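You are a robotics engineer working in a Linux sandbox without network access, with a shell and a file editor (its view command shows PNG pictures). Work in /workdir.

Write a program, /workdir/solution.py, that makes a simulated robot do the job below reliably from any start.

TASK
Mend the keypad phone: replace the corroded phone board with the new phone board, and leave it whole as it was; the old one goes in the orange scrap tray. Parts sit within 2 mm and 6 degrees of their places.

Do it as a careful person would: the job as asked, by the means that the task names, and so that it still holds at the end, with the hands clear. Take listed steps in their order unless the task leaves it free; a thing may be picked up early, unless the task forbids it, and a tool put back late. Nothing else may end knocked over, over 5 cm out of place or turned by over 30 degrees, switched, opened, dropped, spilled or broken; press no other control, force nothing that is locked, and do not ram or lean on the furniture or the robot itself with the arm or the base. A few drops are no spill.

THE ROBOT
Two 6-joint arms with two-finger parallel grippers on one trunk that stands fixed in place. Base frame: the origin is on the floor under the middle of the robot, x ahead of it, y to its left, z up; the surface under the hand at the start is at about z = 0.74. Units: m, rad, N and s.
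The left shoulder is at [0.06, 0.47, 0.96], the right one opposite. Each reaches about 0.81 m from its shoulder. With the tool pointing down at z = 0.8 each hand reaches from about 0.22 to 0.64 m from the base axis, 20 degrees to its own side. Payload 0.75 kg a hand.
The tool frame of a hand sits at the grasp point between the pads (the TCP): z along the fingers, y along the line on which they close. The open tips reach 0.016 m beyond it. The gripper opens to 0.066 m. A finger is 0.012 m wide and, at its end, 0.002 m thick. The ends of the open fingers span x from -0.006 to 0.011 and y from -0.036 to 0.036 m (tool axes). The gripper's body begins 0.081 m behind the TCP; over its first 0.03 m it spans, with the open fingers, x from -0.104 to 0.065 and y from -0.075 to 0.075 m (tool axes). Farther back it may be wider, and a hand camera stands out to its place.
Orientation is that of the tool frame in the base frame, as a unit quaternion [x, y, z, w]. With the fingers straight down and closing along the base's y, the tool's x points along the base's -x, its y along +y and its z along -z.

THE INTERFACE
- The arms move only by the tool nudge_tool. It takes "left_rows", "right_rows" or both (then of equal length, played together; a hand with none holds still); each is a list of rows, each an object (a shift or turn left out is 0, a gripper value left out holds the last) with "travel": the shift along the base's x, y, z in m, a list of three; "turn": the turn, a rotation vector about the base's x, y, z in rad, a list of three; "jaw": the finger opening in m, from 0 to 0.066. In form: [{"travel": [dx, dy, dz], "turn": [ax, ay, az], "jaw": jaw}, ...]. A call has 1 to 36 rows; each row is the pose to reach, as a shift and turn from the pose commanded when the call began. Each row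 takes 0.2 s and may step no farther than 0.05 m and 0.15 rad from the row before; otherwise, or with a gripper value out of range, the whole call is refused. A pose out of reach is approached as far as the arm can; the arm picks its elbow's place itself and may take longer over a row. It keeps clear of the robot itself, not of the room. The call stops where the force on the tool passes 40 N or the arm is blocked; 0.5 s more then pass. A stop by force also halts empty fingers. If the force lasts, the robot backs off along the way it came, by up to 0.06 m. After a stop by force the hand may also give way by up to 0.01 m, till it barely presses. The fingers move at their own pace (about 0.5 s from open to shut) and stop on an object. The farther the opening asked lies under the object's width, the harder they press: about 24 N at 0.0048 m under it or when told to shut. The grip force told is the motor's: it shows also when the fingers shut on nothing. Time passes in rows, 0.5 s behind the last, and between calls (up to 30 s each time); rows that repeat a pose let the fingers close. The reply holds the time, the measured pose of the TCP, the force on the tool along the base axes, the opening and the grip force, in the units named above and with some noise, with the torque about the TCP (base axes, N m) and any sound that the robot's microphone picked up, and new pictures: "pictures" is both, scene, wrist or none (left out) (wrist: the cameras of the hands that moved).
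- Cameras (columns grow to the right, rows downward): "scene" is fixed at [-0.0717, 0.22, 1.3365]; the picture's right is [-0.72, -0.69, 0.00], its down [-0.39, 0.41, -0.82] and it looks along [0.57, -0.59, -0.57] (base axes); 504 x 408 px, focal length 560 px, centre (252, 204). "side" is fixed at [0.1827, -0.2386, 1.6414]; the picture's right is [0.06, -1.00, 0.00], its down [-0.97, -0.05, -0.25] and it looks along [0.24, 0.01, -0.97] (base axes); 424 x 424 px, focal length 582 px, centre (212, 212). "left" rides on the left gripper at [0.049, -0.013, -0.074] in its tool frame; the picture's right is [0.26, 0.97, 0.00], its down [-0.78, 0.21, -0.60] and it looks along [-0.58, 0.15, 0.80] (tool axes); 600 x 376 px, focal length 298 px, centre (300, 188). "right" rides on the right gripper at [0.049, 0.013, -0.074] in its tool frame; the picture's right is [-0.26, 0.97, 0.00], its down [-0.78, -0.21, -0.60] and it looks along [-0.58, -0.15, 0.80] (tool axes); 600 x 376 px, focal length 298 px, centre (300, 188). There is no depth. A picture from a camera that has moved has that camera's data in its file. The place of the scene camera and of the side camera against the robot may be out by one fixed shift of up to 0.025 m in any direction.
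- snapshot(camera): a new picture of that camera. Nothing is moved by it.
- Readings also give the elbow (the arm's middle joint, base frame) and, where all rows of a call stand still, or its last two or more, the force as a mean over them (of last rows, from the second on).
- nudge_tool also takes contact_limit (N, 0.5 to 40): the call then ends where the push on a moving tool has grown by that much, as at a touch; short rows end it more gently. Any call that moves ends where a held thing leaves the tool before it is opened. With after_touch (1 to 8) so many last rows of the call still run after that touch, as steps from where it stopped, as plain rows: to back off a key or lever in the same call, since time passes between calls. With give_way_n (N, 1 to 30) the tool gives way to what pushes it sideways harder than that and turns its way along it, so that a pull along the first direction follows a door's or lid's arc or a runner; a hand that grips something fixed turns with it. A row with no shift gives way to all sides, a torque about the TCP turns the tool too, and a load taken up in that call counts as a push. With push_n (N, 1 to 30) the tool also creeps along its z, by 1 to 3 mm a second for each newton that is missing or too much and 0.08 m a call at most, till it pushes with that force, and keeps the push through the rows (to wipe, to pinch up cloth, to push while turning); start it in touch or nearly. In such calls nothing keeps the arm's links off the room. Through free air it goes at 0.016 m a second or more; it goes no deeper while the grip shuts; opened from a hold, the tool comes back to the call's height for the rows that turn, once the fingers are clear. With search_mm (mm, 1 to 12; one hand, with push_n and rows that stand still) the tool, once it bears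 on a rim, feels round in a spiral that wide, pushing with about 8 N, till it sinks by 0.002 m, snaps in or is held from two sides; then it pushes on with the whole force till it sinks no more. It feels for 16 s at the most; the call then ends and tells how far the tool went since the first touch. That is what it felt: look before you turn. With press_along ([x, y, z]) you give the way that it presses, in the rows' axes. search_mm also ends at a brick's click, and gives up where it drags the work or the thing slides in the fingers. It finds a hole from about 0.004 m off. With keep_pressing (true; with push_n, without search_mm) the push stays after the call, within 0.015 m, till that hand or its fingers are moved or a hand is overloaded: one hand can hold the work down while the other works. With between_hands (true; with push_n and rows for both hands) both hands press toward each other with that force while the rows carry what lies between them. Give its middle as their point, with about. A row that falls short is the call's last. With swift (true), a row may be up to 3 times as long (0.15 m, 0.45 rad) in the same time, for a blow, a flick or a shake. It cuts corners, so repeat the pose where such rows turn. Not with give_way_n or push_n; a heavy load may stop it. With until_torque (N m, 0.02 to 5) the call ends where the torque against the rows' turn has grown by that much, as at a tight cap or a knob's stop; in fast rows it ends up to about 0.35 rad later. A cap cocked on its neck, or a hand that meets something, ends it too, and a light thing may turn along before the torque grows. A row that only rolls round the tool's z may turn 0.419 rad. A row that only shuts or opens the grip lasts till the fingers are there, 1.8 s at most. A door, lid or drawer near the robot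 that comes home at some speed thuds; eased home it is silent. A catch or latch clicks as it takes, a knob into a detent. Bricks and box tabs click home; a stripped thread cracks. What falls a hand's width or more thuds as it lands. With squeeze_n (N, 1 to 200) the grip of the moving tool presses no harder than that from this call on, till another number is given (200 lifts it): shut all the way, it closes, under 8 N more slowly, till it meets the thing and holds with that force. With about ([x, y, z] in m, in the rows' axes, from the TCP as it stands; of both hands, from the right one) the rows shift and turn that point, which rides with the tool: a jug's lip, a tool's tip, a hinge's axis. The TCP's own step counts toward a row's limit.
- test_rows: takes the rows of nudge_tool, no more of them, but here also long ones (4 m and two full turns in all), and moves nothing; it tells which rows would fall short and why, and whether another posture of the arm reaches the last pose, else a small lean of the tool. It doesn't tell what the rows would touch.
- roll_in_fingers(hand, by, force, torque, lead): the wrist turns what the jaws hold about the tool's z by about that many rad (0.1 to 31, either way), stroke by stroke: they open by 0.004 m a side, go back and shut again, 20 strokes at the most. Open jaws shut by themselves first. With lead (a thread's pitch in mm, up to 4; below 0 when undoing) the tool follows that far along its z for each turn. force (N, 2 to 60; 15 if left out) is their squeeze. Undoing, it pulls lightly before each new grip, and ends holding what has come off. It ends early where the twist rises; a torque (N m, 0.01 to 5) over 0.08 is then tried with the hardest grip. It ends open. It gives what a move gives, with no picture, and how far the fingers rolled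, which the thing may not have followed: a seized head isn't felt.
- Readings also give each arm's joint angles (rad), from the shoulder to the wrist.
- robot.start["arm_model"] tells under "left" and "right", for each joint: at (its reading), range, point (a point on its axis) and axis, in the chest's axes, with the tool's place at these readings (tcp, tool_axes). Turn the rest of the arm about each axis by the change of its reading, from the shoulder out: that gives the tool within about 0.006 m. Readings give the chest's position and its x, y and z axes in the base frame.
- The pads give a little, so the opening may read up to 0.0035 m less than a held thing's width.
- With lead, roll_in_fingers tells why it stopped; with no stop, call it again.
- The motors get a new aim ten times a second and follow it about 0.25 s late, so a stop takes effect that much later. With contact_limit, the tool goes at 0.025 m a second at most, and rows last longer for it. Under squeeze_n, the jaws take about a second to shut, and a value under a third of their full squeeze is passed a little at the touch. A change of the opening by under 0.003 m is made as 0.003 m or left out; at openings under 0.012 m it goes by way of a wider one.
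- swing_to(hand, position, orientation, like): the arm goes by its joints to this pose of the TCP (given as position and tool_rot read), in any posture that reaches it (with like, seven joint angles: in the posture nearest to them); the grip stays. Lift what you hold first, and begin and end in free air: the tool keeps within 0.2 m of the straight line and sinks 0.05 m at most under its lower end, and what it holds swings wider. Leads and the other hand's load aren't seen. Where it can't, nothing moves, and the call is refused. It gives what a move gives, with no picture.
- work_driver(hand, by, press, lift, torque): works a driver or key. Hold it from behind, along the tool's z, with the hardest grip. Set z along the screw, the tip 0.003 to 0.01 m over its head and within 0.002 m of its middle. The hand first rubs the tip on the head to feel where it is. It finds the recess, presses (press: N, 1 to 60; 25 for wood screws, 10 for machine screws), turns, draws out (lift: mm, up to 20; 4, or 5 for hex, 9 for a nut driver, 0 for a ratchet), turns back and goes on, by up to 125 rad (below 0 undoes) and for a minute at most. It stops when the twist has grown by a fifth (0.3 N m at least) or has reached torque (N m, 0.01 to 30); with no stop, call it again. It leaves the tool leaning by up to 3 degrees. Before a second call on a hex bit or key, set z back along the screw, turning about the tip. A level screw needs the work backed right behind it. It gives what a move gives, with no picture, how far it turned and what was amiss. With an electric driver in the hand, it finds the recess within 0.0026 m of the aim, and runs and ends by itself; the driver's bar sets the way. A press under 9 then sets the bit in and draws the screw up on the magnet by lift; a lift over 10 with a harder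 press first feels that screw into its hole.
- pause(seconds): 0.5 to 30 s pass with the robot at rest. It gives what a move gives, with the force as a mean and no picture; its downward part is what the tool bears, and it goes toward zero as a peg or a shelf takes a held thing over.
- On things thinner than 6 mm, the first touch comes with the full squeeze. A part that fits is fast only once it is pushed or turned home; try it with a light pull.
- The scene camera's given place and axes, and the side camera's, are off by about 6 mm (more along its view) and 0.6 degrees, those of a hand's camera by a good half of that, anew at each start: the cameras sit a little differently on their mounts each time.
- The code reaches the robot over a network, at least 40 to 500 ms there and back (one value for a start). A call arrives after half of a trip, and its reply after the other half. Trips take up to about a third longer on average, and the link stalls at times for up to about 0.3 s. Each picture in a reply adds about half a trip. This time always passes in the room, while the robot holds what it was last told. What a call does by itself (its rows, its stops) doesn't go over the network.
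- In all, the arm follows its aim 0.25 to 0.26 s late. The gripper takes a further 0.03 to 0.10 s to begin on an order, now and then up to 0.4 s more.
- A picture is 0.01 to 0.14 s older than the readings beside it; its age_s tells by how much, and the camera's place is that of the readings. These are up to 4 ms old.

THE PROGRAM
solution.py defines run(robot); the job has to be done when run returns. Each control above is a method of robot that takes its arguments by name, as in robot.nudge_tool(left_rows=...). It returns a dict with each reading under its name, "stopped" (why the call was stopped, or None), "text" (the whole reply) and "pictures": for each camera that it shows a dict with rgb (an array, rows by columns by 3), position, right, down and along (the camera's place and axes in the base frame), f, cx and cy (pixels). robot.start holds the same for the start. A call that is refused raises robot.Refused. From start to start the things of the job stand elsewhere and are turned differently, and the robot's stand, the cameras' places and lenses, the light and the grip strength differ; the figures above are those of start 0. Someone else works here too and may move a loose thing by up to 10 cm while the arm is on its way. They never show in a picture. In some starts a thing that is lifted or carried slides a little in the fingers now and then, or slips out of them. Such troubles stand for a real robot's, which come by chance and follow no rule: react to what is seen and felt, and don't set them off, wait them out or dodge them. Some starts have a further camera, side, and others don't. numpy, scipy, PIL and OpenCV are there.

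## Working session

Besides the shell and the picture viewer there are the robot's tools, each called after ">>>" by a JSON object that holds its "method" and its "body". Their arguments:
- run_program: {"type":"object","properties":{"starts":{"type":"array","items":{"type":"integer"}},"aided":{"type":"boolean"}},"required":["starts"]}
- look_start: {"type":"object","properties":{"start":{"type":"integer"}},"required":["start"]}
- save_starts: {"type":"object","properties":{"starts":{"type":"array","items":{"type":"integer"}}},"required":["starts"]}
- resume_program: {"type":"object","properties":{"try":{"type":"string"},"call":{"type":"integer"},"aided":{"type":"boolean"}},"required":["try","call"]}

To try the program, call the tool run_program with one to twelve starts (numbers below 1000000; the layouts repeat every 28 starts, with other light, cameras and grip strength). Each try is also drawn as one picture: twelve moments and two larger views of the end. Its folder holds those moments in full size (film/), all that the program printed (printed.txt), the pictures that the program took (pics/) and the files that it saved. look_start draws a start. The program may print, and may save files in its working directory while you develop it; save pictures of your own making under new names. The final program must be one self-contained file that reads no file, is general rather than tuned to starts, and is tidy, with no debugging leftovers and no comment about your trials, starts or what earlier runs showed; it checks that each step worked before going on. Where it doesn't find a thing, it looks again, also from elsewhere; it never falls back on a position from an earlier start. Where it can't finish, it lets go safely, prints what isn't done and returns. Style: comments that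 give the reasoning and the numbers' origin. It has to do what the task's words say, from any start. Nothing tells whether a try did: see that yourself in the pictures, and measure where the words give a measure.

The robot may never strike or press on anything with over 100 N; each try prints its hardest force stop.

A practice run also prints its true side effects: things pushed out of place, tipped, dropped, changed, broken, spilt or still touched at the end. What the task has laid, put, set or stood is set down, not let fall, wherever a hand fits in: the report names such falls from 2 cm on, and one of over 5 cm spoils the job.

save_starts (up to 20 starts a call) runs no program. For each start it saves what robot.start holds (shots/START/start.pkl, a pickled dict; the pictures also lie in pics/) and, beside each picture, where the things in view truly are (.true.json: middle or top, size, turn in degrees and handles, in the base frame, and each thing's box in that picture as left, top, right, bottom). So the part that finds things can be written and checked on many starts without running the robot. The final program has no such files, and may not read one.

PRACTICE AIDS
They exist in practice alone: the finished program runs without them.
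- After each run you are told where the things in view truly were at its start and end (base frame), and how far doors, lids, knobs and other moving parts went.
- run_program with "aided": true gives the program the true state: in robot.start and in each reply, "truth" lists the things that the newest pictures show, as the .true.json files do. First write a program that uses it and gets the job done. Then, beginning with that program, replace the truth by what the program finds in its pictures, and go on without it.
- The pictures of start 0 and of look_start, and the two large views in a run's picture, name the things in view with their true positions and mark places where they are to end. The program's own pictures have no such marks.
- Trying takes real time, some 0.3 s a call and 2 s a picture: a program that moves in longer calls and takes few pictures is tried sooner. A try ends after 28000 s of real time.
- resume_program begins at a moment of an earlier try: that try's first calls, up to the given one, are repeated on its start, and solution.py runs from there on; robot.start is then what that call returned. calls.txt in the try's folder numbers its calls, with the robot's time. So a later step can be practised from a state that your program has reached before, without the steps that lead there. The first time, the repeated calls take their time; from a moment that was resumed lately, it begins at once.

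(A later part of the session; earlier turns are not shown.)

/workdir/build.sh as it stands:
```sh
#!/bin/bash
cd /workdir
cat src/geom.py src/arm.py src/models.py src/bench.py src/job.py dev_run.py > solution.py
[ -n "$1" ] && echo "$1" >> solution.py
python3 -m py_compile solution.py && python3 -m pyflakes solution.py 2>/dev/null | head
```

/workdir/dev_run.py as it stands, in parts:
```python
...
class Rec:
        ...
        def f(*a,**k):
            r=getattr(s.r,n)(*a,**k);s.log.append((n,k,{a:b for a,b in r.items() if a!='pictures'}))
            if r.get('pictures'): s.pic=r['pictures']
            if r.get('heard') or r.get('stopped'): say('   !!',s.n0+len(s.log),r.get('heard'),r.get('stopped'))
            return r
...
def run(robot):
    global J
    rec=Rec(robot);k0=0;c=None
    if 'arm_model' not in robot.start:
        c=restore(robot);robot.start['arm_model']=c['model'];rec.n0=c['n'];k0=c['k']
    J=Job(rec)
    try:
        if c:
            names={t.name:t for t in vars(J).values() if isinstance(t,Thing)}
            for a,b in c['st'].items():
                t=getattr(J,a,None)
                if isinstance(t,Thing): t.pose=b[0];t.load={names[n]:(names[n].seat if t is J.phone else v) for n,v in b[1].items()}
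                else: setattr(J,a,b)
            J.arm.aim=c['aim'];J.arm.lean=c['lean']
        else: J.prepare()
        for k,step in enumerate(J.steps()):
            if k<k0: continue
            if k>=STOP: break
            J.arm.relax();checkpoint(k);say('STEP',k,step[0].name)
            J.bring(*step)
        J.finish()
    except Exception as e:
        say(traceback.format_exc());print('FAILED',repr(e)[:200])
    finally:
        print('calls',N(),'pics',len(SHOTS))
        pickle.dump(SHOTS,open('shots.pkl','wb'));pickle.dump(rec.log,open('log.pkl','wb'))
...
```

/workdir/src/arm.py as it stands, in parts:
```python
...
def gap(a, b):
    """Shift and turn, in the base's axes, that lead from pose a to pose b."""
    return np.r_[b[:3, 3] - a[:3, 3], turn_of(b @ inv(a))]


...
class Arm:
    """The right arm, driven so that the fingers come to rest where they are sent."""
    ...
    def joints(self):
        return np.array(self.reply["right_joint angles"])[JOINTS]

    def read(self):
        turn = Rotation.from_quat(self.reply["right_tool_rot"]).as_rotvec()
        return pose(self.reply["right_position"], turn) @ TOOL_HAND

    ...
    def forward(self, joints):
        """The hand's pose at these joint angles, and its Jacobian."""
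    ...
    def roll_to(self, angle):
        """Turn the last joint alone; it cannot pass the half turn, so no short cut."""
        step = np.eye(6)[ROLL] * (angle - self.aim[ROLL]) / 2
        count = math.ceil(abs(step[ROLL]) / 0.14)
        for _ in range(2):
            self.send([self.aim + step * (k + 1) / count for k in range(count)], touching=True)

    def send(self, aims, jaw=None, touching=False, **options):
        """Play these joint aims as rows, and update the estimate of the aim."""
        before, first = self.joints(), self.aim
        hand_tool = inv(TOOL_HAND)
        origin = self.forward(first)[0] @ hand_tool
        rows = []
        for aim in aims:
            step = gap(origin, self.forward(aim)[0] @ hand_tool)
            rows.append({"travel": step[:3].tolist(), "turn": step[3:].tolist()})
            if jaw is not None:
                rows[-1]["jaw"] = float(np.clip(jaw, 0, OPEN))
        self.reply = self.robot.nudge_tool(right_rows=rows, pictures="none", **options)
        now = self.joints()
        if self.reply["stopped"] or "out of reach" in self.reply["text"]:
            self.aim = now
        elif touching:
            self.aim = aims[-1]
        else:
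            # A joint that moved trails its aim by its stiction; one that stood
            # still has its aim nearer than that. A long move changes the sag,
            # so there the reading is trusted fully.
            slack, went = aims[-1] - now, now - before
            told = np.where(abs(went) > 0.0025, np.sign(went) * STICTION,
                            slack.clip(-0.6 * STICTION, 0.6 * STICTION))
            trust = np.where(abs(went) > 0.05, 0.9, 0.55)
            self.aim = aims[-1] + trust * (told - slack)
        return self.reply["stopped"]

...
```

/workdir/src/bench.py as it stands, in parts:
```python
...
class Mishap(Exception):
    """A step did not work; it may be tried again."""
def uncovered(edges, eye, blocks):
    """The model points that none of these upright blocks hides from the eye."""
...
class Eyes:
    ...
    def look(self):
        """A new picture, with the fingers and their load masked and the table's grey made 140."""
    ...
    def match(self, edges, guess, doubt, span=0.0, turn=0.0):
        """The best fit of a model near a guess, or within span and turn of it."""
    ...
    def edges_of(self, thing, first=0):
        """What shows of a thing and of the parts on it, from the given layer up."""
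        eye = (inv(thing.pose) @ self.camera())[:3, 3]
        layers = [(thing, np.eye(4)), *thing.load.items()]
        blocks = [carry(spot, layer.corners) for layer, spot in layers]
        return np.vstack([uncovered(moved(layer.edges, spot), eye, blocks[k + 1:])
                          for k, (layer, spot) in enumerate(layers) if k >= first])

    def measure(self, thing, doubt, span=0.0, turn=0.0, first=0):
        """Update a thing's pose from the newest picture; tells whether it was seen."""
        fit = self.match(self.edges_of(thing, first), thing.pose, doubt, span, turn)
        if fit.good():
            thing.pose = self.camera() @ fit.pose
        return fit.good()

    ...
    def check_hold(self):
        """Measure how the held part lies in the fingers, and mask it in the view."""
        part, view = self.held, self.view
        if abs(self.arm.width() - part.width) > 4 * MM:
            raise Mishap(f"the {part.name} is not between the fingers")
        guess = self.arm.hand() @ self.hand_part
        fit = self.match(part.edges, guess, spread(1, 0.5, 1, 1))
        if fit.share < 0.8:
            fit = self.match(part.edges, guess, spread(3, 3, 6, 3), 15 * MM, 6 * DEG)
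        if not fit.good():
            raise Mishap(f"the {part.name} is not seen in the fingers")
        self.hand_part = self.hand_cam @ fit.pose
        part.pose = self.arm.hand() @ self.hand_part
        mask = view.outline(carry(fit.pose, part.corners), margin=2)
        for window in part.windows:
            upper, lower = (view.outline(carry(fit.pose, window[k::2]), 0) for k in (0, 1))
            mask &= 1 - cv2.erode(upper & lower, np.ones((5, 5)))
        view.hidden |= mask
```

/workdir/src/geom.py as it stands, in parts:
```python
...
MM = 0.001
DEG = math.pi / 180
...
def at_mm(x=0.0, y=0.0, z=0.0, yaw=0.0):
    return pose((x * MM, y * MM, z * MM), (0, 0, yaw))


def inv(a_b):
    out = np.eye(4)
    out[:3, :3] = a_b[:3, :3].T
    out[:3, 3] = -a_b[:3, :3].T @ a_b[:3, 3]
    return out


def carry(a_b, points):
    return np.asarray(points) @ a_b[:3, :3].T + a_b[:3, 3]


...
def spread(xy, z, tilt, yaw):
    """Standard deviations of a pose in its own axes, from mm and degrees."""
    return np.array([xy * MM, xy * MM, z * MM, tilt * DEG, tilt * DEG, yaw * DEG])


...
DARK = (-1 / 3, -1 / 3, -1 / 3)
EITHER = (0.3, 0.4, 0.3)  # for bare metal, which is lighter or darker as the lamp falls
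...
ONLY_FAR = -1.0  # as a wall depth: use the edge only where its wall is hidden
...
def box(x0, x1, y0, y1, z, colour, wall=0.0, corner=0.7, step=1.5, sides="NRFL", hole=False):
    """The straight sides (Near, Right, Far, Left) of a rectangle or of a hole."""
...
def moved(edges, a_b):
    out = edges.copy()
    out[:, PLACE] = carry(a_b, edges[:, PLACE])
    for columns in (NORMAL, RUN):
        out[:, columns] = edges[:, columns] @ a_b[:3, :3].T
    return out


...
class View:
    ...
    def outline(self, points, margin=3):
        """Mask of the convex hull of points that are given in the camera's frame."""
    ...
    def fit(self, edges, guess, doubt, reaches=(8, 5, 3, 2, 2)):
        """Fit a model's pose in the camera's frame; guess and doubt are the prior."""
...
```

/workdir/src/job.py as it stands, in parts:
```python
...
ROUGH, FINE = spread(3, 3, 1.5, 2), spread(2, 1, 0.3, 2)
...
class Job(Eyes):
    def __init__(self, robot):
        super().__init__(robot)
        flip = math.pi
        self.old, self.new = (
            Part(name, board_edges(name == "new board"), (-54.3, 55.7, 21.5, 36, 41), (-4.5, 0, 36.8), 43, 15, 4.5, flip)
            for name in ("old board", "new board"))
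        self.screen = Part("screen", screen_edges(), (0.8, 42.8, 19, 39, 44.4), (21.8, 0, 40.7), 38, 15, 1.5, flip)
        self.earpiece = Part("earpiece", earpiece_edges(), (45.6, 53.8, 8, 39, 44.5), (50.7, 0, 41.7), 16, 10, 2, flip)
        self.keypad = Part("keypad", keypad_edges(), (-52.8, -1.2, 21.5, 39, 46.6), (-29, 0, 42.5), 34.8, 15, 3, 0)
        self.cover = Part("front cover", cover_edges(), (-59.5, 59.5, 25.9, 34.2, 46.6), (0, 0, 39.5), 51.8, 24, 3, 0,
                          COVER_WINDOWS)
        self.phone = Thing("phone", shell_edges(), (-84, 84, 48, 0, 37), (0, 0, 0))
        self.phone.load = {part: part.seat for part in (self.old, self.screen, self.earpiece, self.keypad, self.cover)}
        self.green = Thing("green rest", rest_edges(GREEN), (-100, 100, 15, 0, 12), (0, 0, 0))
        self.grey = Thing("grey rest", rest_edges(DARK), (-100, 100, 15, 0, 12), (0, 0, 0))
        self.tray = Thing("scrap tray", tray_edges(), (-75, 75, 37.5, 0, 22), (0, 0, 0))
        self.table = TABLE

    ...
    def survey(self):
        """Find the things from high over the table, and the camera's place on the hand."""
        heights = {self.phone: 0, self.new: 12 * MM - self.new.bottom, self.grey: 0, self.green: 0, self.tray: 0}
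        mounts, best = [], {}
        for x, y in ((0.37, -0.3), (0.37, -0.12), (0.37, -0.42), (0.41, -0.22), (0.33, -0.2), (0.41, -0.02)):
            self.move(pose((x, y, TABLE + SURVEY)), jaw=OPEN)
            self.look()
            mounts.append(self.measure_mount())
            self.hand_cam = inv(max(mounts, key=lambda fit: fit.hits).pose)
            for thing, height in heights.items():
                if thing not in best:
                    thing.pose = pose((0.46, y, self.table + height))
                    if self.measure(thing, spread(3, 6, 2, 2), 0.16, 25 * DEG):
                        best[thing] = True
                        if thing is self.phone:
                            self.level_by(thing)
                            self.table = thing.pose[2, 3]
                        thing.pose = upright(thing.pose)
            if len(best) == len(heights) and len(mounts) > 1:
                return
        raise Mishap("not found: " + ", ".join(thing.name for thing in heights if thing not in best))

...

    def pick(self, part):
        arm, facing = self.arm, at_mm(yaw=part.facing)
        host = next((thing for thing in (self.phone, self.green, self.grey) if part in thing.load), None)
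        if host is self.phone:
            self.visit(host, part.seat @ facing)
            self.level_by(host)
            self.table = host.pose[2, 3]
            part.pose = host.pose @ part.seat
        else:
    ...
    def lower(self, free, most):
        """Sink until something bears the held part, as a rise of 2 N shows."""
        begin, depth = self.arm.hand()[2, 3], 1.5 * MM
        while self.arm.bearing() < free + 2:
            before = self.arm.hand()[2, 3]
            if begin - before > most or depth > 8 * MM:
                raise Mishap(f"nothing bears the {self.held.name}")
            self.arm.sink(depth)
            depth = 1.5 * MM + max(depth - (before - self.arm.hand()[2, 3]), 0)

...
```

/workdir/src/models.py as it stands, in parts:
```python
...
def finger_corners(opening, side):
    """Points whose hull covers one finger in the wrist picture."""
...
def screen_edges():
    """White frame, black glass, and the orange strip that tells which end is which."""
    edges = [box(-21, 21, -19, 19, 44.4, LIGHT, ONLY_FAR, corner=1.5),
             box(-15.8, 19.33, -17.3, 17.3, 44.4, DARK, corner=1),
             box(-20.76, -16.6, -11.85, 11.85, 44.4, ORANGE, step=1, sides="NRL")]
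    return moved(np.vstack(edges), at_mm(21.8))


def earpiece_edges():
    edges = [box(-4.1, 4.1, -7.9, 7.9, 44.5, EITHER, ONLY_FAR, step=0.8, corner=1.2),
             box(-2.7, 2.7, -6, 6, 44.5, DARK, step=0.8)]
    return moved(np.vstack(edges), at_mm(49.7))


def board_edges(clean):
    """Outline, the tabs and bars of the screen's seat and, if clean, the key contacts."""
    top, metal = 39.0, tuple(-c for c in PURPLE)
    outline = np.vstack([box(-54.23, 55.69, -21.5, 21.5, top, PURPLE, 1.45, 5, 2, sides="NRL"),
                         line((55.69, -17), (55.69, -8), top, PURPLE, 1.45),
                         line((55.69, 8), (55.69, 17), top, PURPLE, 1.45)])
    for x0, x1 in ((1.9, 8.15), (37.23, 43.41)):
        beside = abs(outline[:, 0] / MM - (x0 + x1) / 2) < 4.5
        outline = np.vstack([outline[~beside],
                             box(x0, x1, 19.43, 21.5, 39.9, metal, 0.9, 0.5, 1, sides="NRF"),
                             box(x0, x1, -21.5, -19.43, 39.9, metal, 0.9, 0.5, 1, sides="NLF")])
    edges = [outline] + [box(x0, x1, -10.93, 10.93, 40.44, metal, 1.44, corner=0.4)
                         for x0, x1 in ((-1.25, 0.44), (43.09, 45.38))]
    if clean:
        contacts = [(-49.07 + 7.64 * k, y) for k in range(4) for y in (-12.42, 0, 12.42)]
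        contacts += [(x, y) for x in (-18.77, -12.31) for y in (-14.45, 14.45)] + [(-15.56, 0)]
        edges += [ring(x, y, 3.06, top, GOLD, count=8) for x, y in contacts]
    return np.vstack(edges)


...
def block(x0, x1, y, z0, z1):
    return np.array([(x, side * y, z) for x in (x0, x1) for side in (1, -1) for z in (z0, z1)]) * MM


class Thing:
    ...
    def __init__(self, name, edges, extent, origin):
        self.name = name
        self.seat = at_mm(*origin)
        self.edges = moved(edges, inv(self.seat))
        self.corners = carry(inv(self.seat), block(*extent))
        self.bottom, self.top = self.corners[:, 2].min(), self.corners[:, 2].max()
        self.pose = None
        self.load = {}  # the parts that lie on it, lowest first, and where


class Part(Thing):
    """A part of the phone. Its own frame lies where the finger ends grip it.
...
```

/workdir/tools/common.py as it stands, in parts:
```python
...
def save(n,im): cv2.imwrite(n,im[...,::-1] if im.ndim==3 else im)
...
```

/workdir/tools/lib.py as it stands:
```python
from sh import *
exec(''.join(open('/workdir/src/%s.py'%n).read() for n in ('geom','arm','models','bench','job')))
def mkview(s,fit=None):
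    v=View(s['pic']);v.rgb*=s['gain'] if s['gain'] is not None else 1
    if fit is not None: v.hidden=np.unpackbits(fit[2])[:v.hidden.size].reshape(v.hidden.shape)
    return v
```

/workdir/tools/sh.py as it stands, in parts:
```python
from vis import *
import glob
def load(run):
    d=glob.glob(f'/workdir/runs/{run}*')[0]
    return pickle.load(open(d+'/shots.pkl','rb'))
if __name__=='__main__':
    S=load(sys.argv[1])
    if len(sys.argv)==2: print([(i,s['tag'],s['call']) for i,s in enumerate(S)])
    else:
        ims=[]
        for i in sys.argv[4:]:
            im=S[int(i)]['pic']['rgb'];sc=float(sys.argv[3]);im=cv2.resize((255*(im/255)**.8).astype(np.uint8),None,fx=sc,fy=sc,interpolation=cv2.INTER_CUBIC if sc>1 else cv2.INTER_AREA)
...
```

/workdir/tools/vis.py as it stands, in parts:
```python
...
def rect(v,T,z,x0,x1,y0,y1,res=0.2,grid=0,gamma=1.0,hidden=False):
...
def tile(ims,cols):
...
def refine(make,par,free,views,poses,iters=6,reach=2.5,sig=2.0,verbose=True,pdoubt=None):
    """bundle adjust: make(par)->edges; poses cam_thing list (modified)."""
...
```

```bash
cd /workdir && cat runs/011_start0/out.txt | cut -c1-210
```

```text
    move c2 move<survey<prepare [42.5 32.8 -85.0|0.3 -0.6 -0.2] err [0.1 0.5 -2.9|-0.2 0.2 0.1] b -0.7 w 66.0
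  mount 86 [-2.3 0.2 7.3|0.1 0.1 -0.2]
  #0 c3 measure<survey<prepare phone 301 0.94  d [-13.9 62.5 2.2|0.3 -0.9 2.5] hand [-75.6 -57.7 186.4|-0.5 1.1 -2.4] sd [0.4 0.2 0.5|0.2 0.3 0.1] 0.3s
  #0 c3 measure<survey<prepare new board 232 0.97  d [-29.3 156.5 -0.1|-0.5 -0.7 3.0] hand [-66.6 -154.2 173.1|-0.0 1.8 -2.9] sd [0.5 0.7 1.3|0.7 0.8 0.4] 0.2s
  #0 c3 measure<survey<prepare grey rest 256 0.98  d [-28.2 -43.5 0.8|0.3 0.3 2.3] hand [-60.7 47.6 185.0|-0.9 0.9 -2.2] sd [0.2 0.3 1.3|0.9 0.8 0.2] 0.3s
  #0 c3 measure<survey<prepare green rest 202 0.85  d [-24.8 -120.0 -2.7|-1.4 -1.0 2.7] hand [-56.0 118.6 193.2|0.9 2.1 -2.6] sd [0.2 0.8 1.5|0.8 0.9 0.4] 0.2s
  #0 c3 measure<survey<prepare scrap tray 57 0.65 BAD d [-10.0 76.2 -3.8|0.1 1.3 2.6] hand [-87.5 -71.5 188.4|-0.6 -0.2 -2.5] sd [1.2 0.3 2.8|1.7 1.6 0.3] 0.1s
    move c4 move<survey<prepare [-0.1 179.5 2.9|0.6 -1.1 -0.1] err [0.4 -1.5 -1.9|-0.6 -0.2 0.2] b -0.3 w 66.0
  mount 86 [-2.3 0.2 7.4|0.1 0.0 -0.2]
  #1 c5 measure<survey<prepare scrap tray 80 1.00  d [-18.4 80.9 -2.4|-0.3 -1.0 2.3] hand [-71.1 -80.3 190.7|-0.3 0.9 -2.1] sd [0.4 0.3 0.6|1.8 0.6 0.2] 0.2s
CHECKPOINT 0 call 6
STEP 0 front cover
    move c7 move<travel<visit [72.7 -117.1 -97.7|0.6 0.2 2.2] err [-0.0 -0.2 1.2|0.7 -0.1 -0.5] b 0.9 w 66.0
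    move c8 move<travel<visit [0.0 0.2 -21.2|-0.7 0.1 0.5] err [-1.3 0.4 0.4|0.3 -0.1 0.2] b 1.1 w 66.0
  #2 c9 measure<visit<pick phone 350 0.92  d [1.6 -2.7 -0.5|0.5 -0.5 0.2] hand [-2.4 3.8 70.9|-0.3 0.3 0.0] sd [0.1 0.1 0.1|0.2 0.1 0.1] 0.1s
    move c10 move<pick [2.5 -3.7 -18.3|0.3 -0.3 -0.0] err [-1.0 -0.5 0.2|-0.3 0.3 0.0] b 1.2 w 61.0
  #3 c11 measure<pick front cover 167 1.00  d [-0.2 0.0 -0.1|0.0 -0.1 -0.0] hand [-0.9 -0.5 13.4|-0.3 0.4 0.0] sd [0.1 0.0 0.1|0.3 0.1 0.1] 0.1s
    settle 1 calls [-0.9 -0.5 2.3|-0.3 0.4 0.0] -> [-0.6 0.1 0.8|-0.2 0.4 -0.1] b -0.0
    move c13 move<pick [0.6 -0.1 -10.4|0.2 -0.4 0.1] err [-0.6 0.5 -0.1|0.0 0.2 0.0] b 1.2 w 61.0
    settle 1 calls [-0.6 0.5 1.4|0.0 0.2 0.0] -> [0.4 -0.0 0.4|0.0 -0.4 0.0] b 1.9
  #4 c15 measure<pick front cover 161 1.00  d [0.1 -0.0 0.1|0.1 -0.1 -0.0] hand [0.3 -0.0 0.3|-0.1 -0.3 0.1] sd [0.1 0.0 0.1|0.3 0.1 0.1] 0.0s
    jaws c17 [-0.1 0.1 0.1|0.0 0.0 0.0] w 51.0 g 24.5 b 0.6
   !! 18 pop None
    move c18 move<pick [0.0 0.0 4.0|0.0 0.0 0.0] err [-0.6 -0.5 -0.7|-0.2 0.2 0.0] b -0.7 w 51.0
    move c19 move<pick [0.6 0.5 4.7|0.2 -0.2 -0.0] err [0.1 -0.2 -2.0|-0.1 0.1 0.0] b -0.8 w 51.0
  #5 c20 check_hold<look<pick front cover 137 1.00  d [-0.1 0.0 0.1|-0.1 0.0 -0.0] hand [0.2 -0.0 0.3|0.0 -0.3 0.1] sd [0.1 0.0 0.1|0.5 0.1 0.1] 0.0s
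    move c21 move<travel<visit [0.0 0.0 13.7|0.0 0.0 0.0] err [-1.7 -0.8 -0.8|-0.4 0.6 -0.0] b -1.9 w 51.0
    move c22 move<travel<visit [-17.4 -177.6 0.8|0.4 -0.5 0.2] err [0.2 1.3 3.7|0.7 -0.5 0.2] b -0.2 w 51.0
  #6 c23 check_hold<look<visit front cover 142 1.00  d [-0.1 -0.0 -0.1|0.1 -0.0 0.0] hand [0.3 -0.0 0.3|-0.1 -0.3 0.0] sd [0.1 0.0 0.1|0.5 0.1 0.1] 0.0s
  #6 c23 measure<visit<park green rest 117 0.85  d [-4.7 -4.6 1.9|0.1 1.2 -0.2] hand [-6.2 6.1 63.5|0.6 -2.0 0.5] sd [1.5 0.1 0.8|0.7 0.8 0.1] 0.1s
    move c24 move<park [-0.7 -5.7 -36.9|-0.9 0.5 -0.4] err [-1.5 1.1 0.0|0.3 -0.2 -0.4] b 1.1 w 51.0
  #7 c25 check_hold<look<park front cover 141 1.00  d [0.0 -0.0 0.1|0.1 -0.1 0.0] hand [0.3 -0.0 0.3|-0.3 -0.2 0.0] sd [0.1 0.0 0.1|0.5 0.1 0.1] 0.0s
    settle 1 calls [-0.3 1.3 4.1|0.5 -0.3 -0.3] -> [-1.0 0.1 -0.6|0.1 0.3 -0.3] b -0.6
    sink c27 1.5 [-2.3 -0.0 -1.9|-0.1 0.8 -0.0] b -0.2 [-1.68 -0.06  0.71]
    sink c28 1.5 [-1.6 -0.0 -1.0|-0.0 0.3 -0.0] b 0.6 [-1.49 -0.31  1.16]
    sink c29 2.0 [-0.1 -0.0 -0.2|-0.0 0.1 -0.0] b 4.0 [-0.66 -0.45  3.72]
    jaws c31 [0.2 0.4 0.1|0.1 0.0 0.5] w 60.0 g 0.0 b -0.5
    move c32 move<let_go<park [0.0 0.0 15.1|0.0 0.0 0.0] err [0.5 0.1 0.9|-0.0 0.3 0.1] b -2.0 w 60.0
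  #8 c33 measure<park front cover 179 1.00  d [-0.4 -0.1 -1.4|-0.3 -1.6 -0.1] hand [1.1 0.8 18.1|0.2 2.0 0.4] sd [0.1 0.0 0.2|0.5 0.2 0.1] 0.1s
CHECKPOINT 1 call 34
STEP 1 keypad
    move c35 move<travel<visit [0.0 0.0 34.7|0.0 0.0 0.0] err [1.2 0.5 -0.3|0.1 -0.1 -0.0] b -1.9 w 60.0
    move c36 move<travel<visit [-4.5 180.0 0.3|-0.1 -1.8 0.2] err [0.5 -1.6 -1.5|-0.7 0.2 0.0] b -0.5 w 60.0
  #9 c37 measure<visit<pick phone 703 0.90  d [-0.6 1.2 0.6|-0.1 0.1 -0.1] hand [-28.1 -3.0 67.9|-0.6 0.1 0.1] sd [0.1 0.1 0.1|0.1 0.1 0.0] 0.2s
    move c38 move<pick [-1.0 2.9 -15.3|0.6 -0.1 -0.1] err [0.8 -0.6 0.3|-0.2 -0.4 0.3] b 1.4 w 44.0
  #10 c39 measure<pick keypad 289 0.98  d [0.0 0.2 -0.1|0.1 0.1 0.1] hand [0.7 -0.8 10.5|-0.3 -0.4 0.1] sd [0.1 0.0 0.1|0.2 0.2 0.1] 0.1s
    settle 2 calls [0.8 -0.8 2.4|-0.3 -0.4 0.1] -> [0.7 -0.9 0.1|-0.3 -0.2 -0.4] b 0.7
    move c42 move<pick [-0.7 0.9 -6.7|0.3 0.2 0.4] err [-0.5 1.0 -0.4|0.2 0.2 0.1] b 1.1 w 44.0
    settle 2 calls [-0.5 1.0 1.1|0.2 0.2 0.1] -> [0.5 -0.1 0.1|0.0 -0.4 -0.3] b -0.6
  #11 c45 measure<pick keypad 282 0.98  d [0.1 -0.0 0.1|0.1 0.0 -0.1] hand [0.4 -0.1 -0.1|-0.0 -0.5 -0.2] sd [0.1 0.0 0.1|0.2 0.2 0.1] 0.0s
    jaws c47 [-0.9 0.1 -0.1|0.1 0.3 -0.0] w 34.3 g 14.2 b 0.1
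    move c48 move<pick [0.0 0.0 4.0|0.0 0.0 0.0] err [-0.2 -0.6 -1.8|-0.0 0.2 -0.0] b -1.8 w 34.3
    move c49 move<pick [0.2 0.6 5.8|0.0 -0.2 0.0] err [-0.5 0.6 0.8|0.1 0.1 -0.1] b -0.9 w 34.3
  #12 c50 check_hold<look<pick keypad 239 0.97  d [-0.5 0.1 -0.1|0.1 0.3 0.1] hand [-0.2 -0.0 -0.1|-0.0 -0.4 -0.3] sd [0.1 0.0 0.1|0.3 0.3 0.2] 0.0s
    move c51 move<travel<visit [0.0 0.0 6.3|0.0 0.0 0.0] err [-2.1 -1.5 -1.0|-0.2 0.2 0.0] b -1.5 w 34.3
    move c52 move<travel<visit [-30.0 -103.1 1.0|-0.2 -0.7 -0.2] err [0.2 0.9 2.7|0.4 -0.2 0.3] b -0.3 w 34.3
  #13 c53 check_hold<look<visit keypad 235 0.96  d [0.0 -0.0 -0.0|-0.0 -0.0 -0.0] hand [-0.3 0.0 -0.1|0.0 -0.4 -0.3] sd [0.1 0.0 0.2|0.3 0.3 0.2] 0.0s
  #13 c53 measure<visit<park grey rest 113 0.93  d [-3.1 -2.6 -1.2|0.2 0.5 0.2] hand [-47.4 3.8 60.1|0.2 -1.1 -0.2] sd [1.6 0.2 0.7|0.7 0.5 0.1] 0.1s
    move c54 move<park [0.6 -2.3 -36.1|-0.4 0.2 -0.1] err [-1.2 0.1 -0.0|-0.1 -0.0 -0.1] b 1.1 w 34.3
  #14 c55 check_hold<look<park keypad 239 0.97  d [-0.0 0.0 0.0|0.1 0.1 0.0] hand [-0.2 -0.0 -0.1|-0.0 -0.4 -0.3] sd [0.1 0.0 0.2|0.3 0.2 0.1] 0.0s
    settle 1 calls [0.0 0.5 4.0|-0.1 0.0 -0.1] -> [0.4 -0.3 0.2|-0.3 0.0 -0.1] b 1.1
    sink c57 1.5 [-1.2 -0.5 -1.2|-0.1 0.3 -0.0] b 0.3 [-0.76 -0.21  0.57]
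    sink c58 1.8 [-1.3 -0.1 -2.1|-0.1 0.3 -0.0] b 0.4 [-0.54 -0.27  0.71]
    sink c59 1.5 [-1.0 -0.5 -0.9|-0.1 0.3 -0.0] b 0.1 [-0.63 -0.55  0.5 ]
    sink c60 2.1 [-0.6 -0.2 -0.8|-0.1 0.2 0.1] b 3.0 [-0.52 -0.3   3.21]
    sink c61 2.8 [-0.1 0.1 -0.7|0.0 0.0 0.0] b 6.4 [-0.33 -0.11  6.42]
    jaws c63 [0.7 0.3 -0.2|0.0 -0.2 0.0] w 43.2 g 0.0 b 0.3
    move c64 move<let_go<park [0.0 0.0 12.1|0.0 0.0 0.0] err [-1.8 -0.2 0.1|-0.0 0.5 -0.0] b -1.9 w 43.2
  #15 c65 measure<park keypad 281 0.96  d [-0.8 0.1 0.2|0.8 -1.0 -0.1] hand [-1.5 -0.2 12.0|-0.9 1.0 -0.3] sd [0.1 0.0 0.2|0.3 0.3 0.1] 0.1s
CHECKPOINT 2 call 66
STEP 2 earpiece
    move c67 move<travel<visit [0.0 0.0 42.8|0.0 0.0 0.0] err [0.8 0.1 -0.2|-0.2 0.3 0.0] b -1.4 w 43.2
    move c68 move<travel<visit [0.0 0.0 10.0|0.0 0.0 0.0] err [0.8 0.3 1.0|0.4 -0.6 -0.1] b -1.5 w 43.2
    move c71 move<travel<visit [108.2 110.1 -17.8|1.6 -2.7 8.5] err [-1.4 1.2 -5.4|-1.3 3.0 0.0] b -0.2 w 43.2
  #16 c72 measure<visit<pick phone 464 0.92  d [2.1 -3.9 -0.8|-0.3 -0.4 -0.1] hand [47.6 4.9 65.2|-0.8 3.5 0.1] sd [0.2 0.1 0.1|0.1 0.1 0.1] 0.1s
    move c73 move<pick [3.3 -4.8 -14.7|1.0 -3.4 -0.1] err [0.8 -1.8 -1.4|-0.3 0.3 0.1] b 0.2 w 26.5
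  #17 c74 measure<pick earpiece 47 0.78  d [-0.9 0.1 -0.6|-0.0 -0.0 -0.1] hand [1.6 -1.9 7.9|-0.3 0.4 0.2] sd [0.4 0.2 0.8|0.3 0.3 1.0] 0.1s
    settle 2 calls [1.7 -1.9 1.1|-0.3 0.4 0.2] -> [0.3 -0.2 -0.7|0.1 -0.1 0.3] b -0.9
    move c77 move<pick [-0.3 0.2 -4.6|-0.1 0.1 -0.3] err [2.1 1.5 3.7|0.3 -0.9 -0.3] b 1.3 w 26.5
    settle 2 calls [2.1 1.5 5.2|0.3 -0.9 -0.3] -> [-0.6 -0.2 -0.2|-0.1 -0.5 -0.1] b 0.3
  #18 c80 measure<pick earpiece 47 0.78  d [-0.4 0.3 -0.6|-0.0 -0.0 -0.0] hand [-0.2 -0.5 0.4|-0.1 -0.5 -0.0] sd [0.4 0.2 0.7|0.3 0.3 0.9] 0.0s
    jaws c82 [-0.3 0.2 0.5|0.1 0.1 0.1] w 20.8 g 9.1 b 0.1
Traceback (most recent call last):
  File "solution.py", line 1103, in run
    J.bring(*step)
    ~~~~~~~^^^^^^^
  File "solution.py", line 996, in bring
    self.pick(part)
    ~~~~~~~~~^^^^^^
  File "solution.py", line 893, in pick
    raise Mishap(f"the fingers did not close on the {part.name}")
<run_path>.Mishap: the fingers did not close on the earpiece
```

```bash
cd /workdir && cat > tools/e21.py <<'EOF'
from lib import *
L=pickle.load(open('runs/011_start0/log.pkl','rb'))
class R: start=pickle.load(open('shots/0/start.pkl','rb'))
a=Arm(R)
for i,(n,k,r) in enumerate(L):
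    if n=='nudge_tool' and (i%8==0 or 66<i<74):
        a.reply=r;g=gap(a.forward(a.joints())[0],a.read());print(i+1,(g[:3]*1e3).round(1),(g[3:]/DEG).round(2),(a.joints()*1e3).round())
print(a.axes,a.points,a.zero_hand)
S=load('011_start0')
ims=[]
for i in (16,17,18):
    s=S[i];v=mkview(s);T=s['fits'][0][1] if i==16 else inv(s['hand']@s['hand_cam'])@S[16]['hand']@S[16]['hand_cam']@S[16]['fits'][0][1]
    ims.append(rect(v,T,44.5,38,62,-15,15,res=0.05,grid=2,gamma=.7))
save('view/a.png',tile(ims,3))
EOF
python3 tools/e21.py
```

```text
1 [ 0.1  0.1 -0.1] [ 0.02 -0.01  0.06] [ 468. -168. 1855.    2. 1468.  464.]
17 [0.2 0.2 0.3] [ 0.06 -0.07  0.03] [ 532.  555. 1693.   -2.  860.  487.]
41 [ 0.2 -0.6  0.2] [-0.11  0.03  0.05] [ 567.  473. 1796.   -3.  846.  531.]
49 [0.5 0.1 0.2] [-0.    0.05 -0.02] [ 567.  468. 1803.    9.  843.  522.]
57 [0.5 0.  0.3] [ 0.04 -0.07 -0.04] [ 361.  372. 2140.   -3.  609.  326.]
68 [-0.  -0.3  0.3] [ 0.03 -0.07  0.01] [ 361.  215. 2100.    2.  826.  325.]
69 [ 0.3 -0.4 -0.1] [-0.12 -0.07  0.08] [  353.   213.  2079.    30.   862. -1203.]
70 [0.5 0.  0.3] [ 0.05 -0.15  0.02] [  361.   222.  2058.     0.   894. -2677.]
71 [ 0.1 -0.3  0.1] [ 0.01  0.07 -0.08] [  494.   656.  1401.     7.  1115. -2697.]
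73 [0.2 0.5 0.2] [-0.02 -0.06  0.03] [  483.   651.  1473.    -9.   997. -2698.]
81 [-0.2  0.3 -0.2] [-0.02  0.05  0.03] [  490.   653.  1501.   -14.   951. -2684.]
[[ 0.    0.    1.  ]
 [-0.45  0.89  0.  ]
 [-0.45  0.89  0.  ]
 [ 0.89  0.45 -0.12]
 [-0.45  0.89 -0.  ]
 [-0.01 -0.01 -1.  ]] [[ 0.06 -0.47  0.91]
 [ 0.06 -0.47  0.96]
 [ 0.07 -0.47  1.27]
 [ 0.25 -0.38  1.24]
 [ 0.33 -0.33  1.23]
 [ 0.33 -0.33  1.13]] [[ 1.   -0.    0.01  0.33]
 [ 0.    1.    0.01 -0.33]
 [-0.01 -0.01  1.    1.01]
 [ 0.    0.    0.    1.  ]]
```

View /workdir/view/a.png

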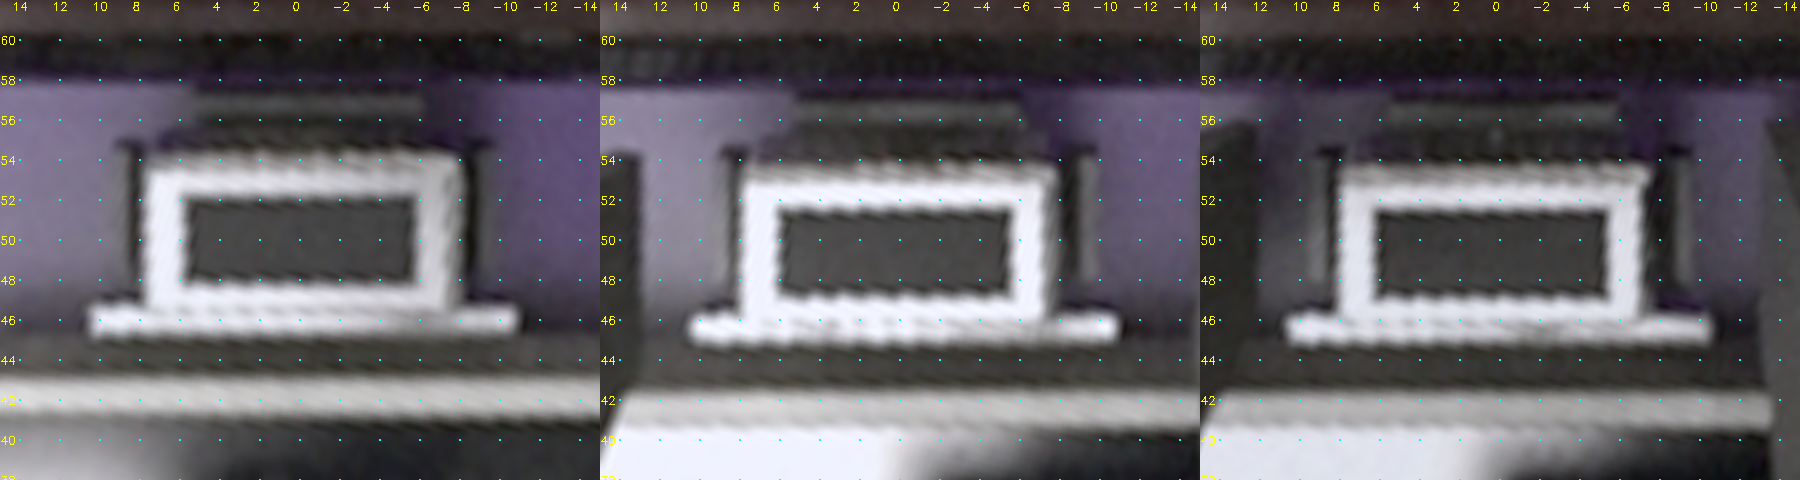

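```bash
cd /workdir && python3 tools/sh.py 007_start0 && cat runs/007_start0/out.txt | grep -n -i -A12 "^ear" | cut -c1-170 | head -40
```

```text
[(0, 'calib', 2), (1, 'phone', 5), (2, 'phone', 7), (3, 'keypad', 10), (4, 'keypad', 22), (5, 'keypad', 27), (6, 'keypad grip', 29), (7, 'keypad lift', 31), (8, 'keypad lift', 33), (9, 'over', 35), (10, 'over', 40), (11, 'put', 51), (12, 'left', 54), (13, 'left', 56), (14, 'screen', 58), (15, 'ear', 61), (16, 'ear', 71), (17, 'ear', 74), (18, 'ear grip', 76), (19, 'ear lift', 78), (20, 'ear lift', 80), (21, 'over', 82), (22, 'over', 88), (23, 'put', 96), (24, 'left', 99), (25, 'left', 101), (26, 'screen', 105), (27, 'screen', 108), (28, 'screen', 112), (29, 'screen grip', 114), (30, 'screen lift', 116), (31, 'screen lift', 118), (32, 'over', 120), (33, 'over', 131), (34, 'put', 140), (35, 'left', 143), (36, 'left', 145), (37, 'board', 150), (38, 'board', 153), (39, 'board', 156), (40, 'board', 159), (41, 'board', 162), (42, 'board', 165), (43, 'board', 168)]
16:ear 60 1.0 [ 0.3 -0.8  0.3] [-0. -0.  2.] hand in thing [ 0.9  1.8 53.8] [ 0.4 -0.  -2. ]
17:ear 60 1.0 [-0.3  0.1  0.1] [-0.  -0.   0.7] hand in thing [ 0.9 -0.5 49.8] [-0.2 -0.1 -0.4]
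18-73 down [ 0.3  0.6 41.2] [ 0.1  0.2 -0.3] F [-3.  -1.  -0.2] w 0.0255 0.0 None []
19:ear 57 0.95 [-0.7  0.4 -0. ] [ 0.  -0.  -0.3] hand in thing [ 1.   0.3 41.2] [ 0.1  0.2 -0. ]
20-75 grip [ 1.5  0.4 41.4] [0.1 0.2 0.1] F [-2.72 -1.26 -0.11] w 0.0155 8.8 None []
21:ear grip 46 0.98 [0.4 0.4 0.3] [-0.  -0.  -0.2] hand in thing [ 1.1  0.  41.1] [0.1 0.2 0.3]
22-77 lift [ 0.9 -0.  42.8] [0.1 0.5 0.1] F [ 1.94  1.11 -1.72] w 0.0155 8.3 None []
23:ear lift 46 0.98 [0.4 0.4 0.3] [-0.  -0.  -0.3] hand in thing [ 1.1  0.  41.1] [0.1 0.3 0.4]
24-79 lift [-0.4 -0.5 48.5] [-0.1  0.8  0.1] F [ 0.29  0.2  -1.7 ] w 0.0155 8.6 None []
25:ear lift 45 0.96 [0.3 0.4 0.3] [-0.  -0.  -0.3] hand in thing [ 1.1 -0.  41.1] [0.1 0.3 0.4]
26-95 lower [ 0.4  0.3 -0.7] [-0.1 -0.7 -0.1] F [-0.95 -0.88  6.01] w 0.0155 9.1 None []
27-screen 191 1.0 [-0.7  0.9 -0.1] [-0.   0.   0.5] hand in thing [ 1.  -0.7 55.5] [ 0.1 -0.3 -0.5]
28-screen 191 1.0 [-0.  -0.  -0.2] [-0.  -0.   0.1] hand in thing [-0.1 -0.5 50.1] [ 0.1  0.1 -0.3]
29-111 down [ 0.6 -0.1 40.6] [ 0.2 -0.3  0.1] F [2.5 1.2 0.4] w 0.0475 0.0 None []
30-screen 191 1.0 [0.1 0.  0.2] [-0. -0.  0.] hand in thing [ 0.5 -0.1 40.4] [ 0.2 -0.3  0. ]
31-113 grip [ 0.4 -0.7 40.4] [ 0.1 -0.3 -0.2] F [1.35 0.07 0.04] w 0.0372 13.7 None []
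32-screen grip 156 1.0 [-0.2 -0.7  0.2] [ 0.  -0.  -0.1] hand in thing [ 0.6 -0.  40.2] [ 0.1 -0.3 -0.1]
33-115 lift [-1.5 -1.6 44.2] [-0.1  0.1 -0.2] F [-0.21  0.   -1.74] w 0.0372 12.9 None []
34-screen lift 156 1.0 [-0.2 -0.7  0.1] [ 0.   0.  -0.1] hand in thing [ 0.5 -0.  40.3] [ 0.1 -0.3 -0.1]
35-117 lift [-2.1 -1.9 51.4] [-0.1  0.3 -0.2] F [ 0.24  0.04 -1.99] w 0.0372 12.9 None []
36-screen lift 156 1.0 [-0.2 -0.7  0.1] [ 0.   0.  -0.1] hand in thing [ 0.5 -0.1 40.3] [ 0.1 -0.3 -0.1]
37-139 lower [ 2.  -0.2 -1.5] [-0.1 -0.8 -0.2] F [-2.19 -0.64  7.93] w 0.0372 13.3 None []
```

```bash
cd /workdir && cat > tools/e22.py <<'EOF'
from lib import *
B=board_edges(False);SC=screen_edges()
blocks=[block(0.8,42.8,19,39,44.4),block(45.6,53.8,8,39,44.5)]
def ear(p):
    e=[box(-p['l'],p['l'],-p['w'],p['w'],p['z'],EITHER,ONLY_FAR,step=0.8,corner=1.2,sides='RL'),box(-p['a'],p['a'],-p['b'],p['b'],p['z'],DARK,step=0.8)]
    e.append(box(-p['l'],p['l'],-p['w'],p['w'],p['z'],EITHER,ONLY_FAR,step=0.8,corner=1.2,sides='F'))
    return moved(np.vstack(e),at_mm(p['x'],p['y'],0,p['t']*DEG))
V=[];T=[];M=[]
S7=load('007_start0');S=load('011_start0')
P7=S7[14]['hand']@S7[14]['hand_cam']@S7[14]['T']@at_mm(-21.8);P=S[16]['hand']@S[16]['hand_cam']@S[16]['fits'][0][1]
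for s,Pp in [(S7[i],P7) for i in (14,15,16,17)]+[(S[i],P) for i in (16,17,18)]:
    s.setdefault('gain',None);v=mkview(s)
    for side in (1,-1): v.hidden|=v.outline(carry(inv(s['hand_cam']),finger_corners(s['w'],side)))
    g=inv(s['hand']@s['hand_cam'])@Pp;E=np.vstack([uncovered(B,inv(g)[:3,3],blocks),SC]);f=v.fit(E,g,ROUGH);print(f.hits,f.share)
    V.append(v);T.append(f.pose);M.append(lambda p,E=E:np.vstack([E,ear(p)]))
par=dict(l=3.8,w=7.6,a=2.15,b=5.65,z=44.5,x=49.7,y=0,t=0)
for sl in (slice(0,4),slice(4,7),slice(0,7)):
    q=refine(M[sl],par,['l','w','a','b','x','y','t']+(['z'] if sl==slice(0,7) else []),V[sl],T[sl],iters=8)
ims=[]
for i in (15,16,17,23,24,25):
    s=S7[i];v=mkview(dict(s,gain=None));ims.append(cv2.resize(v.rgb[90:210,230:370].astype(np.uint8),None,fx=4,fy=4,interpolation=cv2.INTER_CUBIC))
save('view/a.png',tile(ims,3))
EOF
python3 tools/e22.py
```

```text
224 0.8265682656826568
140 0.8588957055214724
141 0.88125
134 0.9241379310344827
266 0.8986486486486487
167 0.8743455497382199
158 0.8729281767955801
rms px 0.393 l=3.85(0.07) w=7.88(0.10) a=2.50(0.05) b=5.95(0.07) x=50.10(0.07) y=0.06(0.08) t=1.96(0.53)
rms px 0.341 l=3.80(2.00) w=7.66(0.09) a=2.27(0.04) b=5.88(0.07) x=49.83(0.07) y=0.01(0.09) t=-0.06(0.71)
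rms px 0.4 l=3.76(0.07) w=7.71(0.06) a=2.35(0.04) b=5.89(0.05) x=49.94(0.05) y=0.02(0.06) t=1.28(0.49) z=44.74(0.10)
```

View /workdir/view/a.png

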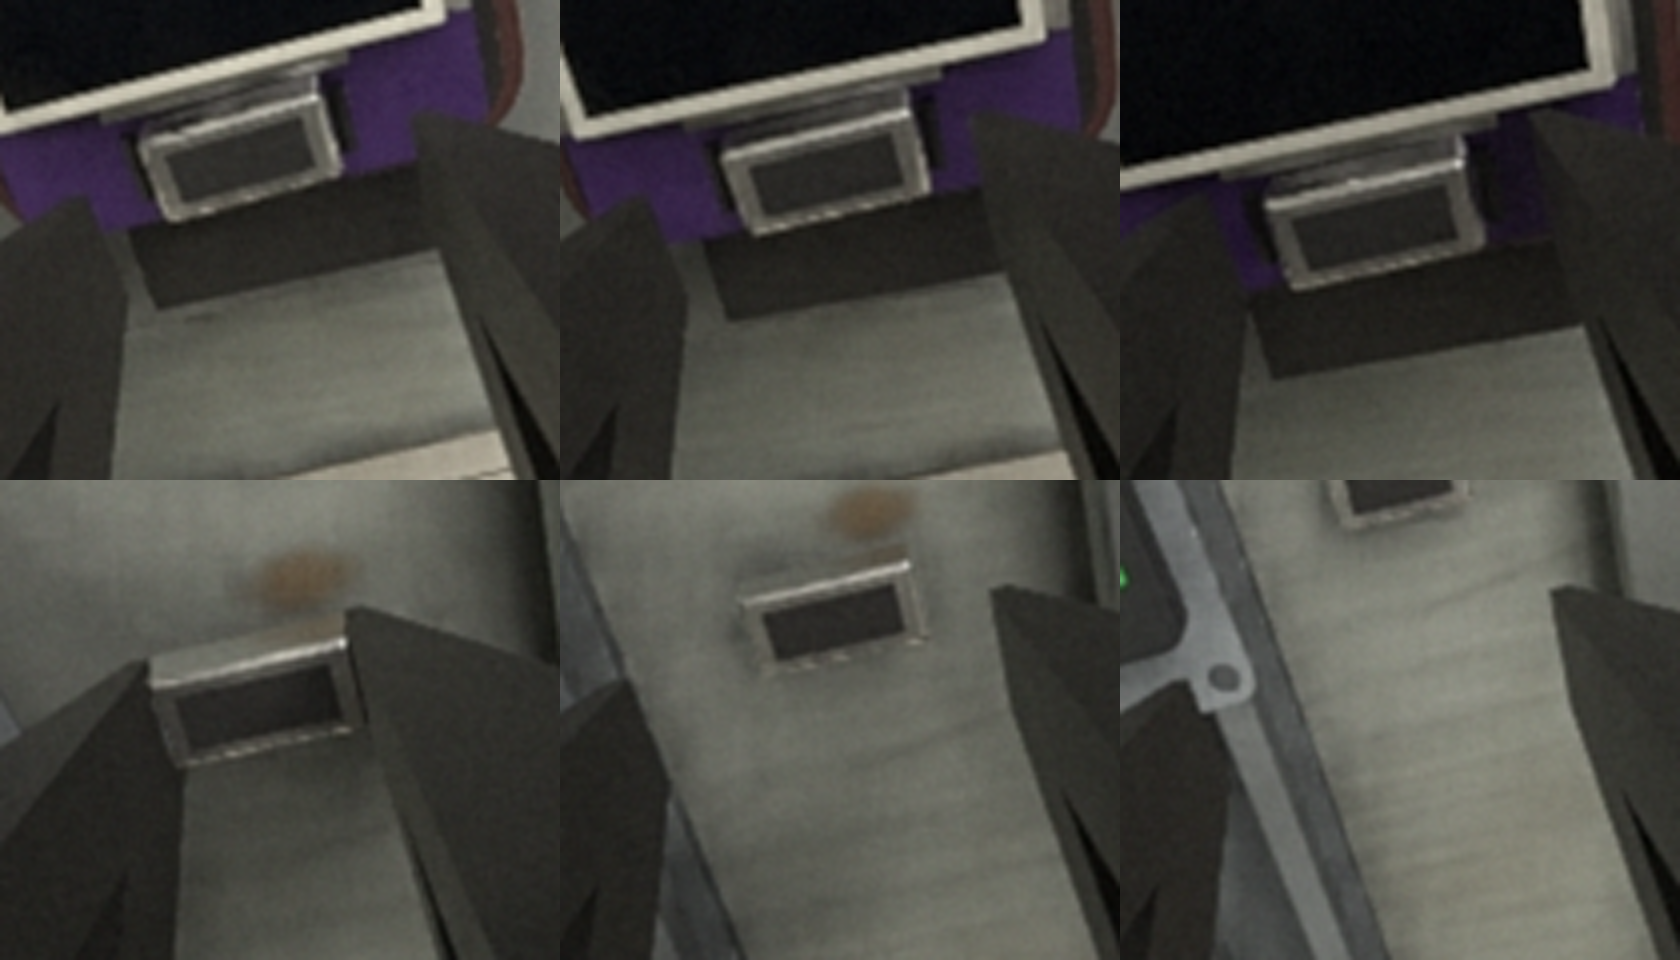

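```bash
cd /workdir && python3 - <<'EOF'
s=open('src/models.py').read()
a=s.index('def earpiece_edges');b=s.index('def board_edges')
s=s[:a]+'''def earpiece_edges():
    """Only the dark grille counts: the frame mirrors what is around it."""
    return moved(box(-2.38, 2.38, -5.92, 5.92, 44.6, DARK, corner=0.5, step=0.6), at_mm(49.9))


'''+s[b:]
s=s.replace('''        self.pose = None
''','''        self.pose = None
        self.most_doubt = np.inf
''')
open('src/models.py','w').write(s)
s=open('src/bench.py').read()
s=s.replace('''        fit = self.match(self.edges_of(thing, first), thing.pose, doubt, span, turn)''','''        doubt = np.minimum(doubt, thing.most_doubt)
        fit = self.match(self.edges_of(thing, first), thing.pose, doubt, span, turn)''')
s=s.replace("guess, spread(1, 0.5, 1, 1))","guess, np.minimum(spread(1, 0.5, 1, 1), part.most_doubt))")
s=s.replace("guess, spread(3, 3, 6, 3), 15 * MM","guess, np.minimum(spread(3, 3, 6, 3), part.most_doubt), 15 * MM")
open('src/bench.py','w').write(s)
s=open('src/arm.py').read()
s=s.replace("trust = np.where(abs(went) > 0.05, 0.9, 0.55)","trust = 0.9 if abs(went).max() > 0.05 else 0.55")
s=s.replace("for k in range(count)], touching=True)","for k in (*range(count), count - 1)])")
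open('src/arm.py','w').write(s)
s=open('src/job.py').read()
s=s.replace('''        self.keypad = Part(''','''        # The grille is too small to tell its height and tilt, so these stay as they were known.
        self.earpiece.most_doubt = spread(9, 0.05, 0.1, 9)
        self.keypad = Part(''')
s=s.replace("(45.6, 53.8, 8, 39, 44.5), (50.7, 0, 41.7)","(45.9, 53.9, 8, 39, 44.6), (50.7, 0, 41.9)")
s=s.replace('''    def pick(self, part):''','''    def sight(self, part, span=0.0):
        """Look at a part under the fingers; in the phone, the phone gives its height."""
        self.look()
        if part in self.phone.load:
            spot = inv(self.phone.pose) @ part.pose
            self.measure(self.phone, FINE)
            part.pose = self.phone.pose @ spot
        if not self.measure(part, FINE, span, 5 * DEG):
            raise Mishap(f"the {part.name} is not seen under the fingers")

    def pick(self, part):''')
s=s.replace('''        self.look()
        if not self.measure(part, FINE, 5 * MM, 5 * DEG):
            raise Mishap(f"the {part.name} is not seen under the fingers")
''','''        self.sight(part, 3 * MM)
''')
s=s.replace('''            self.look()
            if not self.measure(part, FINE):
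                raise Mishap(f"the {part.name} is not seen between the fingers")
''','''            self.sight(part)
''')
s=s.replace("free + 2:","free + 1.5:").replace("rise of 2 N","rise of 1.5 N")
open('src/job.py','w').write(s)
EOF
./build.sh
```

```text
(no output)
```

>>> {"method": "resume_program", "body": {"try": "011_start0", "call": 66}}

```text
start 0: the program ran to its end; ended at 113 s after 13 calls; force stops 0; side effects: none; picture: runs/012_start0/film.png
truly, at the start (base frame, m): new phone board middle [0.441, -0.15, 0.755], turned -89.0 degrees; small phone screen middle [0.467, -0.245, 0.782], turned -90.0 degrees; black keypad middle [0.418, -0.245, 0.783], turned -90.0 degrees; red front cover middle [0.445, -0.245, 0.78], turned -90.0 degrees; scrap top [0.445, -0.05, 0.744], turned -90.0 degrees; woofer middle [0.315, 0.105, 0.756], turned -90.0 degrees; woofer middle [0.405, 0.105, 0.756], turned -90.0 degrees; orange scrap tray middle [0.445, -0.05, 0.751], turned -90.0 degrees; tweeter middle [0.49, 0.105, 0.752], turned -90.0 degrees; blue board rest middle [0.44, -0.15, 0.746], turned -89.0 degrees; grey front panel middle [0.405, 0.197, 0.748], turned -90.0 degrees; grey parts rest middle [0.43, -0.35, 0.746], turned -90.0 degrees; phone holder middle [0.445, -0.245, 0.762], turned -90.0 degrees; green parts rest middle [0.43, -0.425, 0.746], turned -90.0 degrees; phone leaflet middle [0.625, -0.274, 0.887], turned -88.0 degrees; brown speaker cabinet middle [0.405, 0.3, 0.771], turned -90.0 degrees
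truly, at the end (base frame, m): new phone board middle [0.441, -0.15, 0.755], turned -89.0 degrees; small phone screen middle [0.467, -0.245, 0.782], turned -90.0 degrees; earpiece middle [0.495, -0.245, 0.782], turned -90.0 degrees; black keypad middle [0.379, -0.351, 0.756], turned -90.0 degrees; red front cover middle [0.418, -0.425, 0.758], turned -91.0 degrees; corroded phone board middle [0.446, -0.245, 0.779], turned -90.0 degrees; scrap top [0.445, -0.05, 0.744], turned -90.0 degrees; orange scrap tray middle [0.445, -0.05, 0.751], turned -90.0 degrees; woofer middle [0.405, 0.105, 0.756], turned -90.0 degrees; blue board rest middle [0.44, -0.15, 0.746], turned -89.0 degrees; tweeter middle [0.49, 0.105, 0.752], turned -90.0 degrees; woofer middle [0.315, 0.105, 0.756], turned -90.0 degrees; brown speaker cabinet middle [0.405, 0.3, 0.771], turned -90.0 degrees; grey front panel middle [0.405, 0.197, 0.748], turned -90.0 degrees; phone holder middle [0.445, -0.245, 0.762], turned -90.0 degrees; phone leaflet middle [0.625, -0.274, 0.887], turned -88.0 degrees
FAILED Mishap('not found: phone, green rest')
calls 13 pics 6
```

```bash
cd /workdir && sed -i "s/if 'arm_model' not in robot.start:/if robot.start['clock']>1:/" dev_run.py && ./build.sh
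```

```text
(no output)
```

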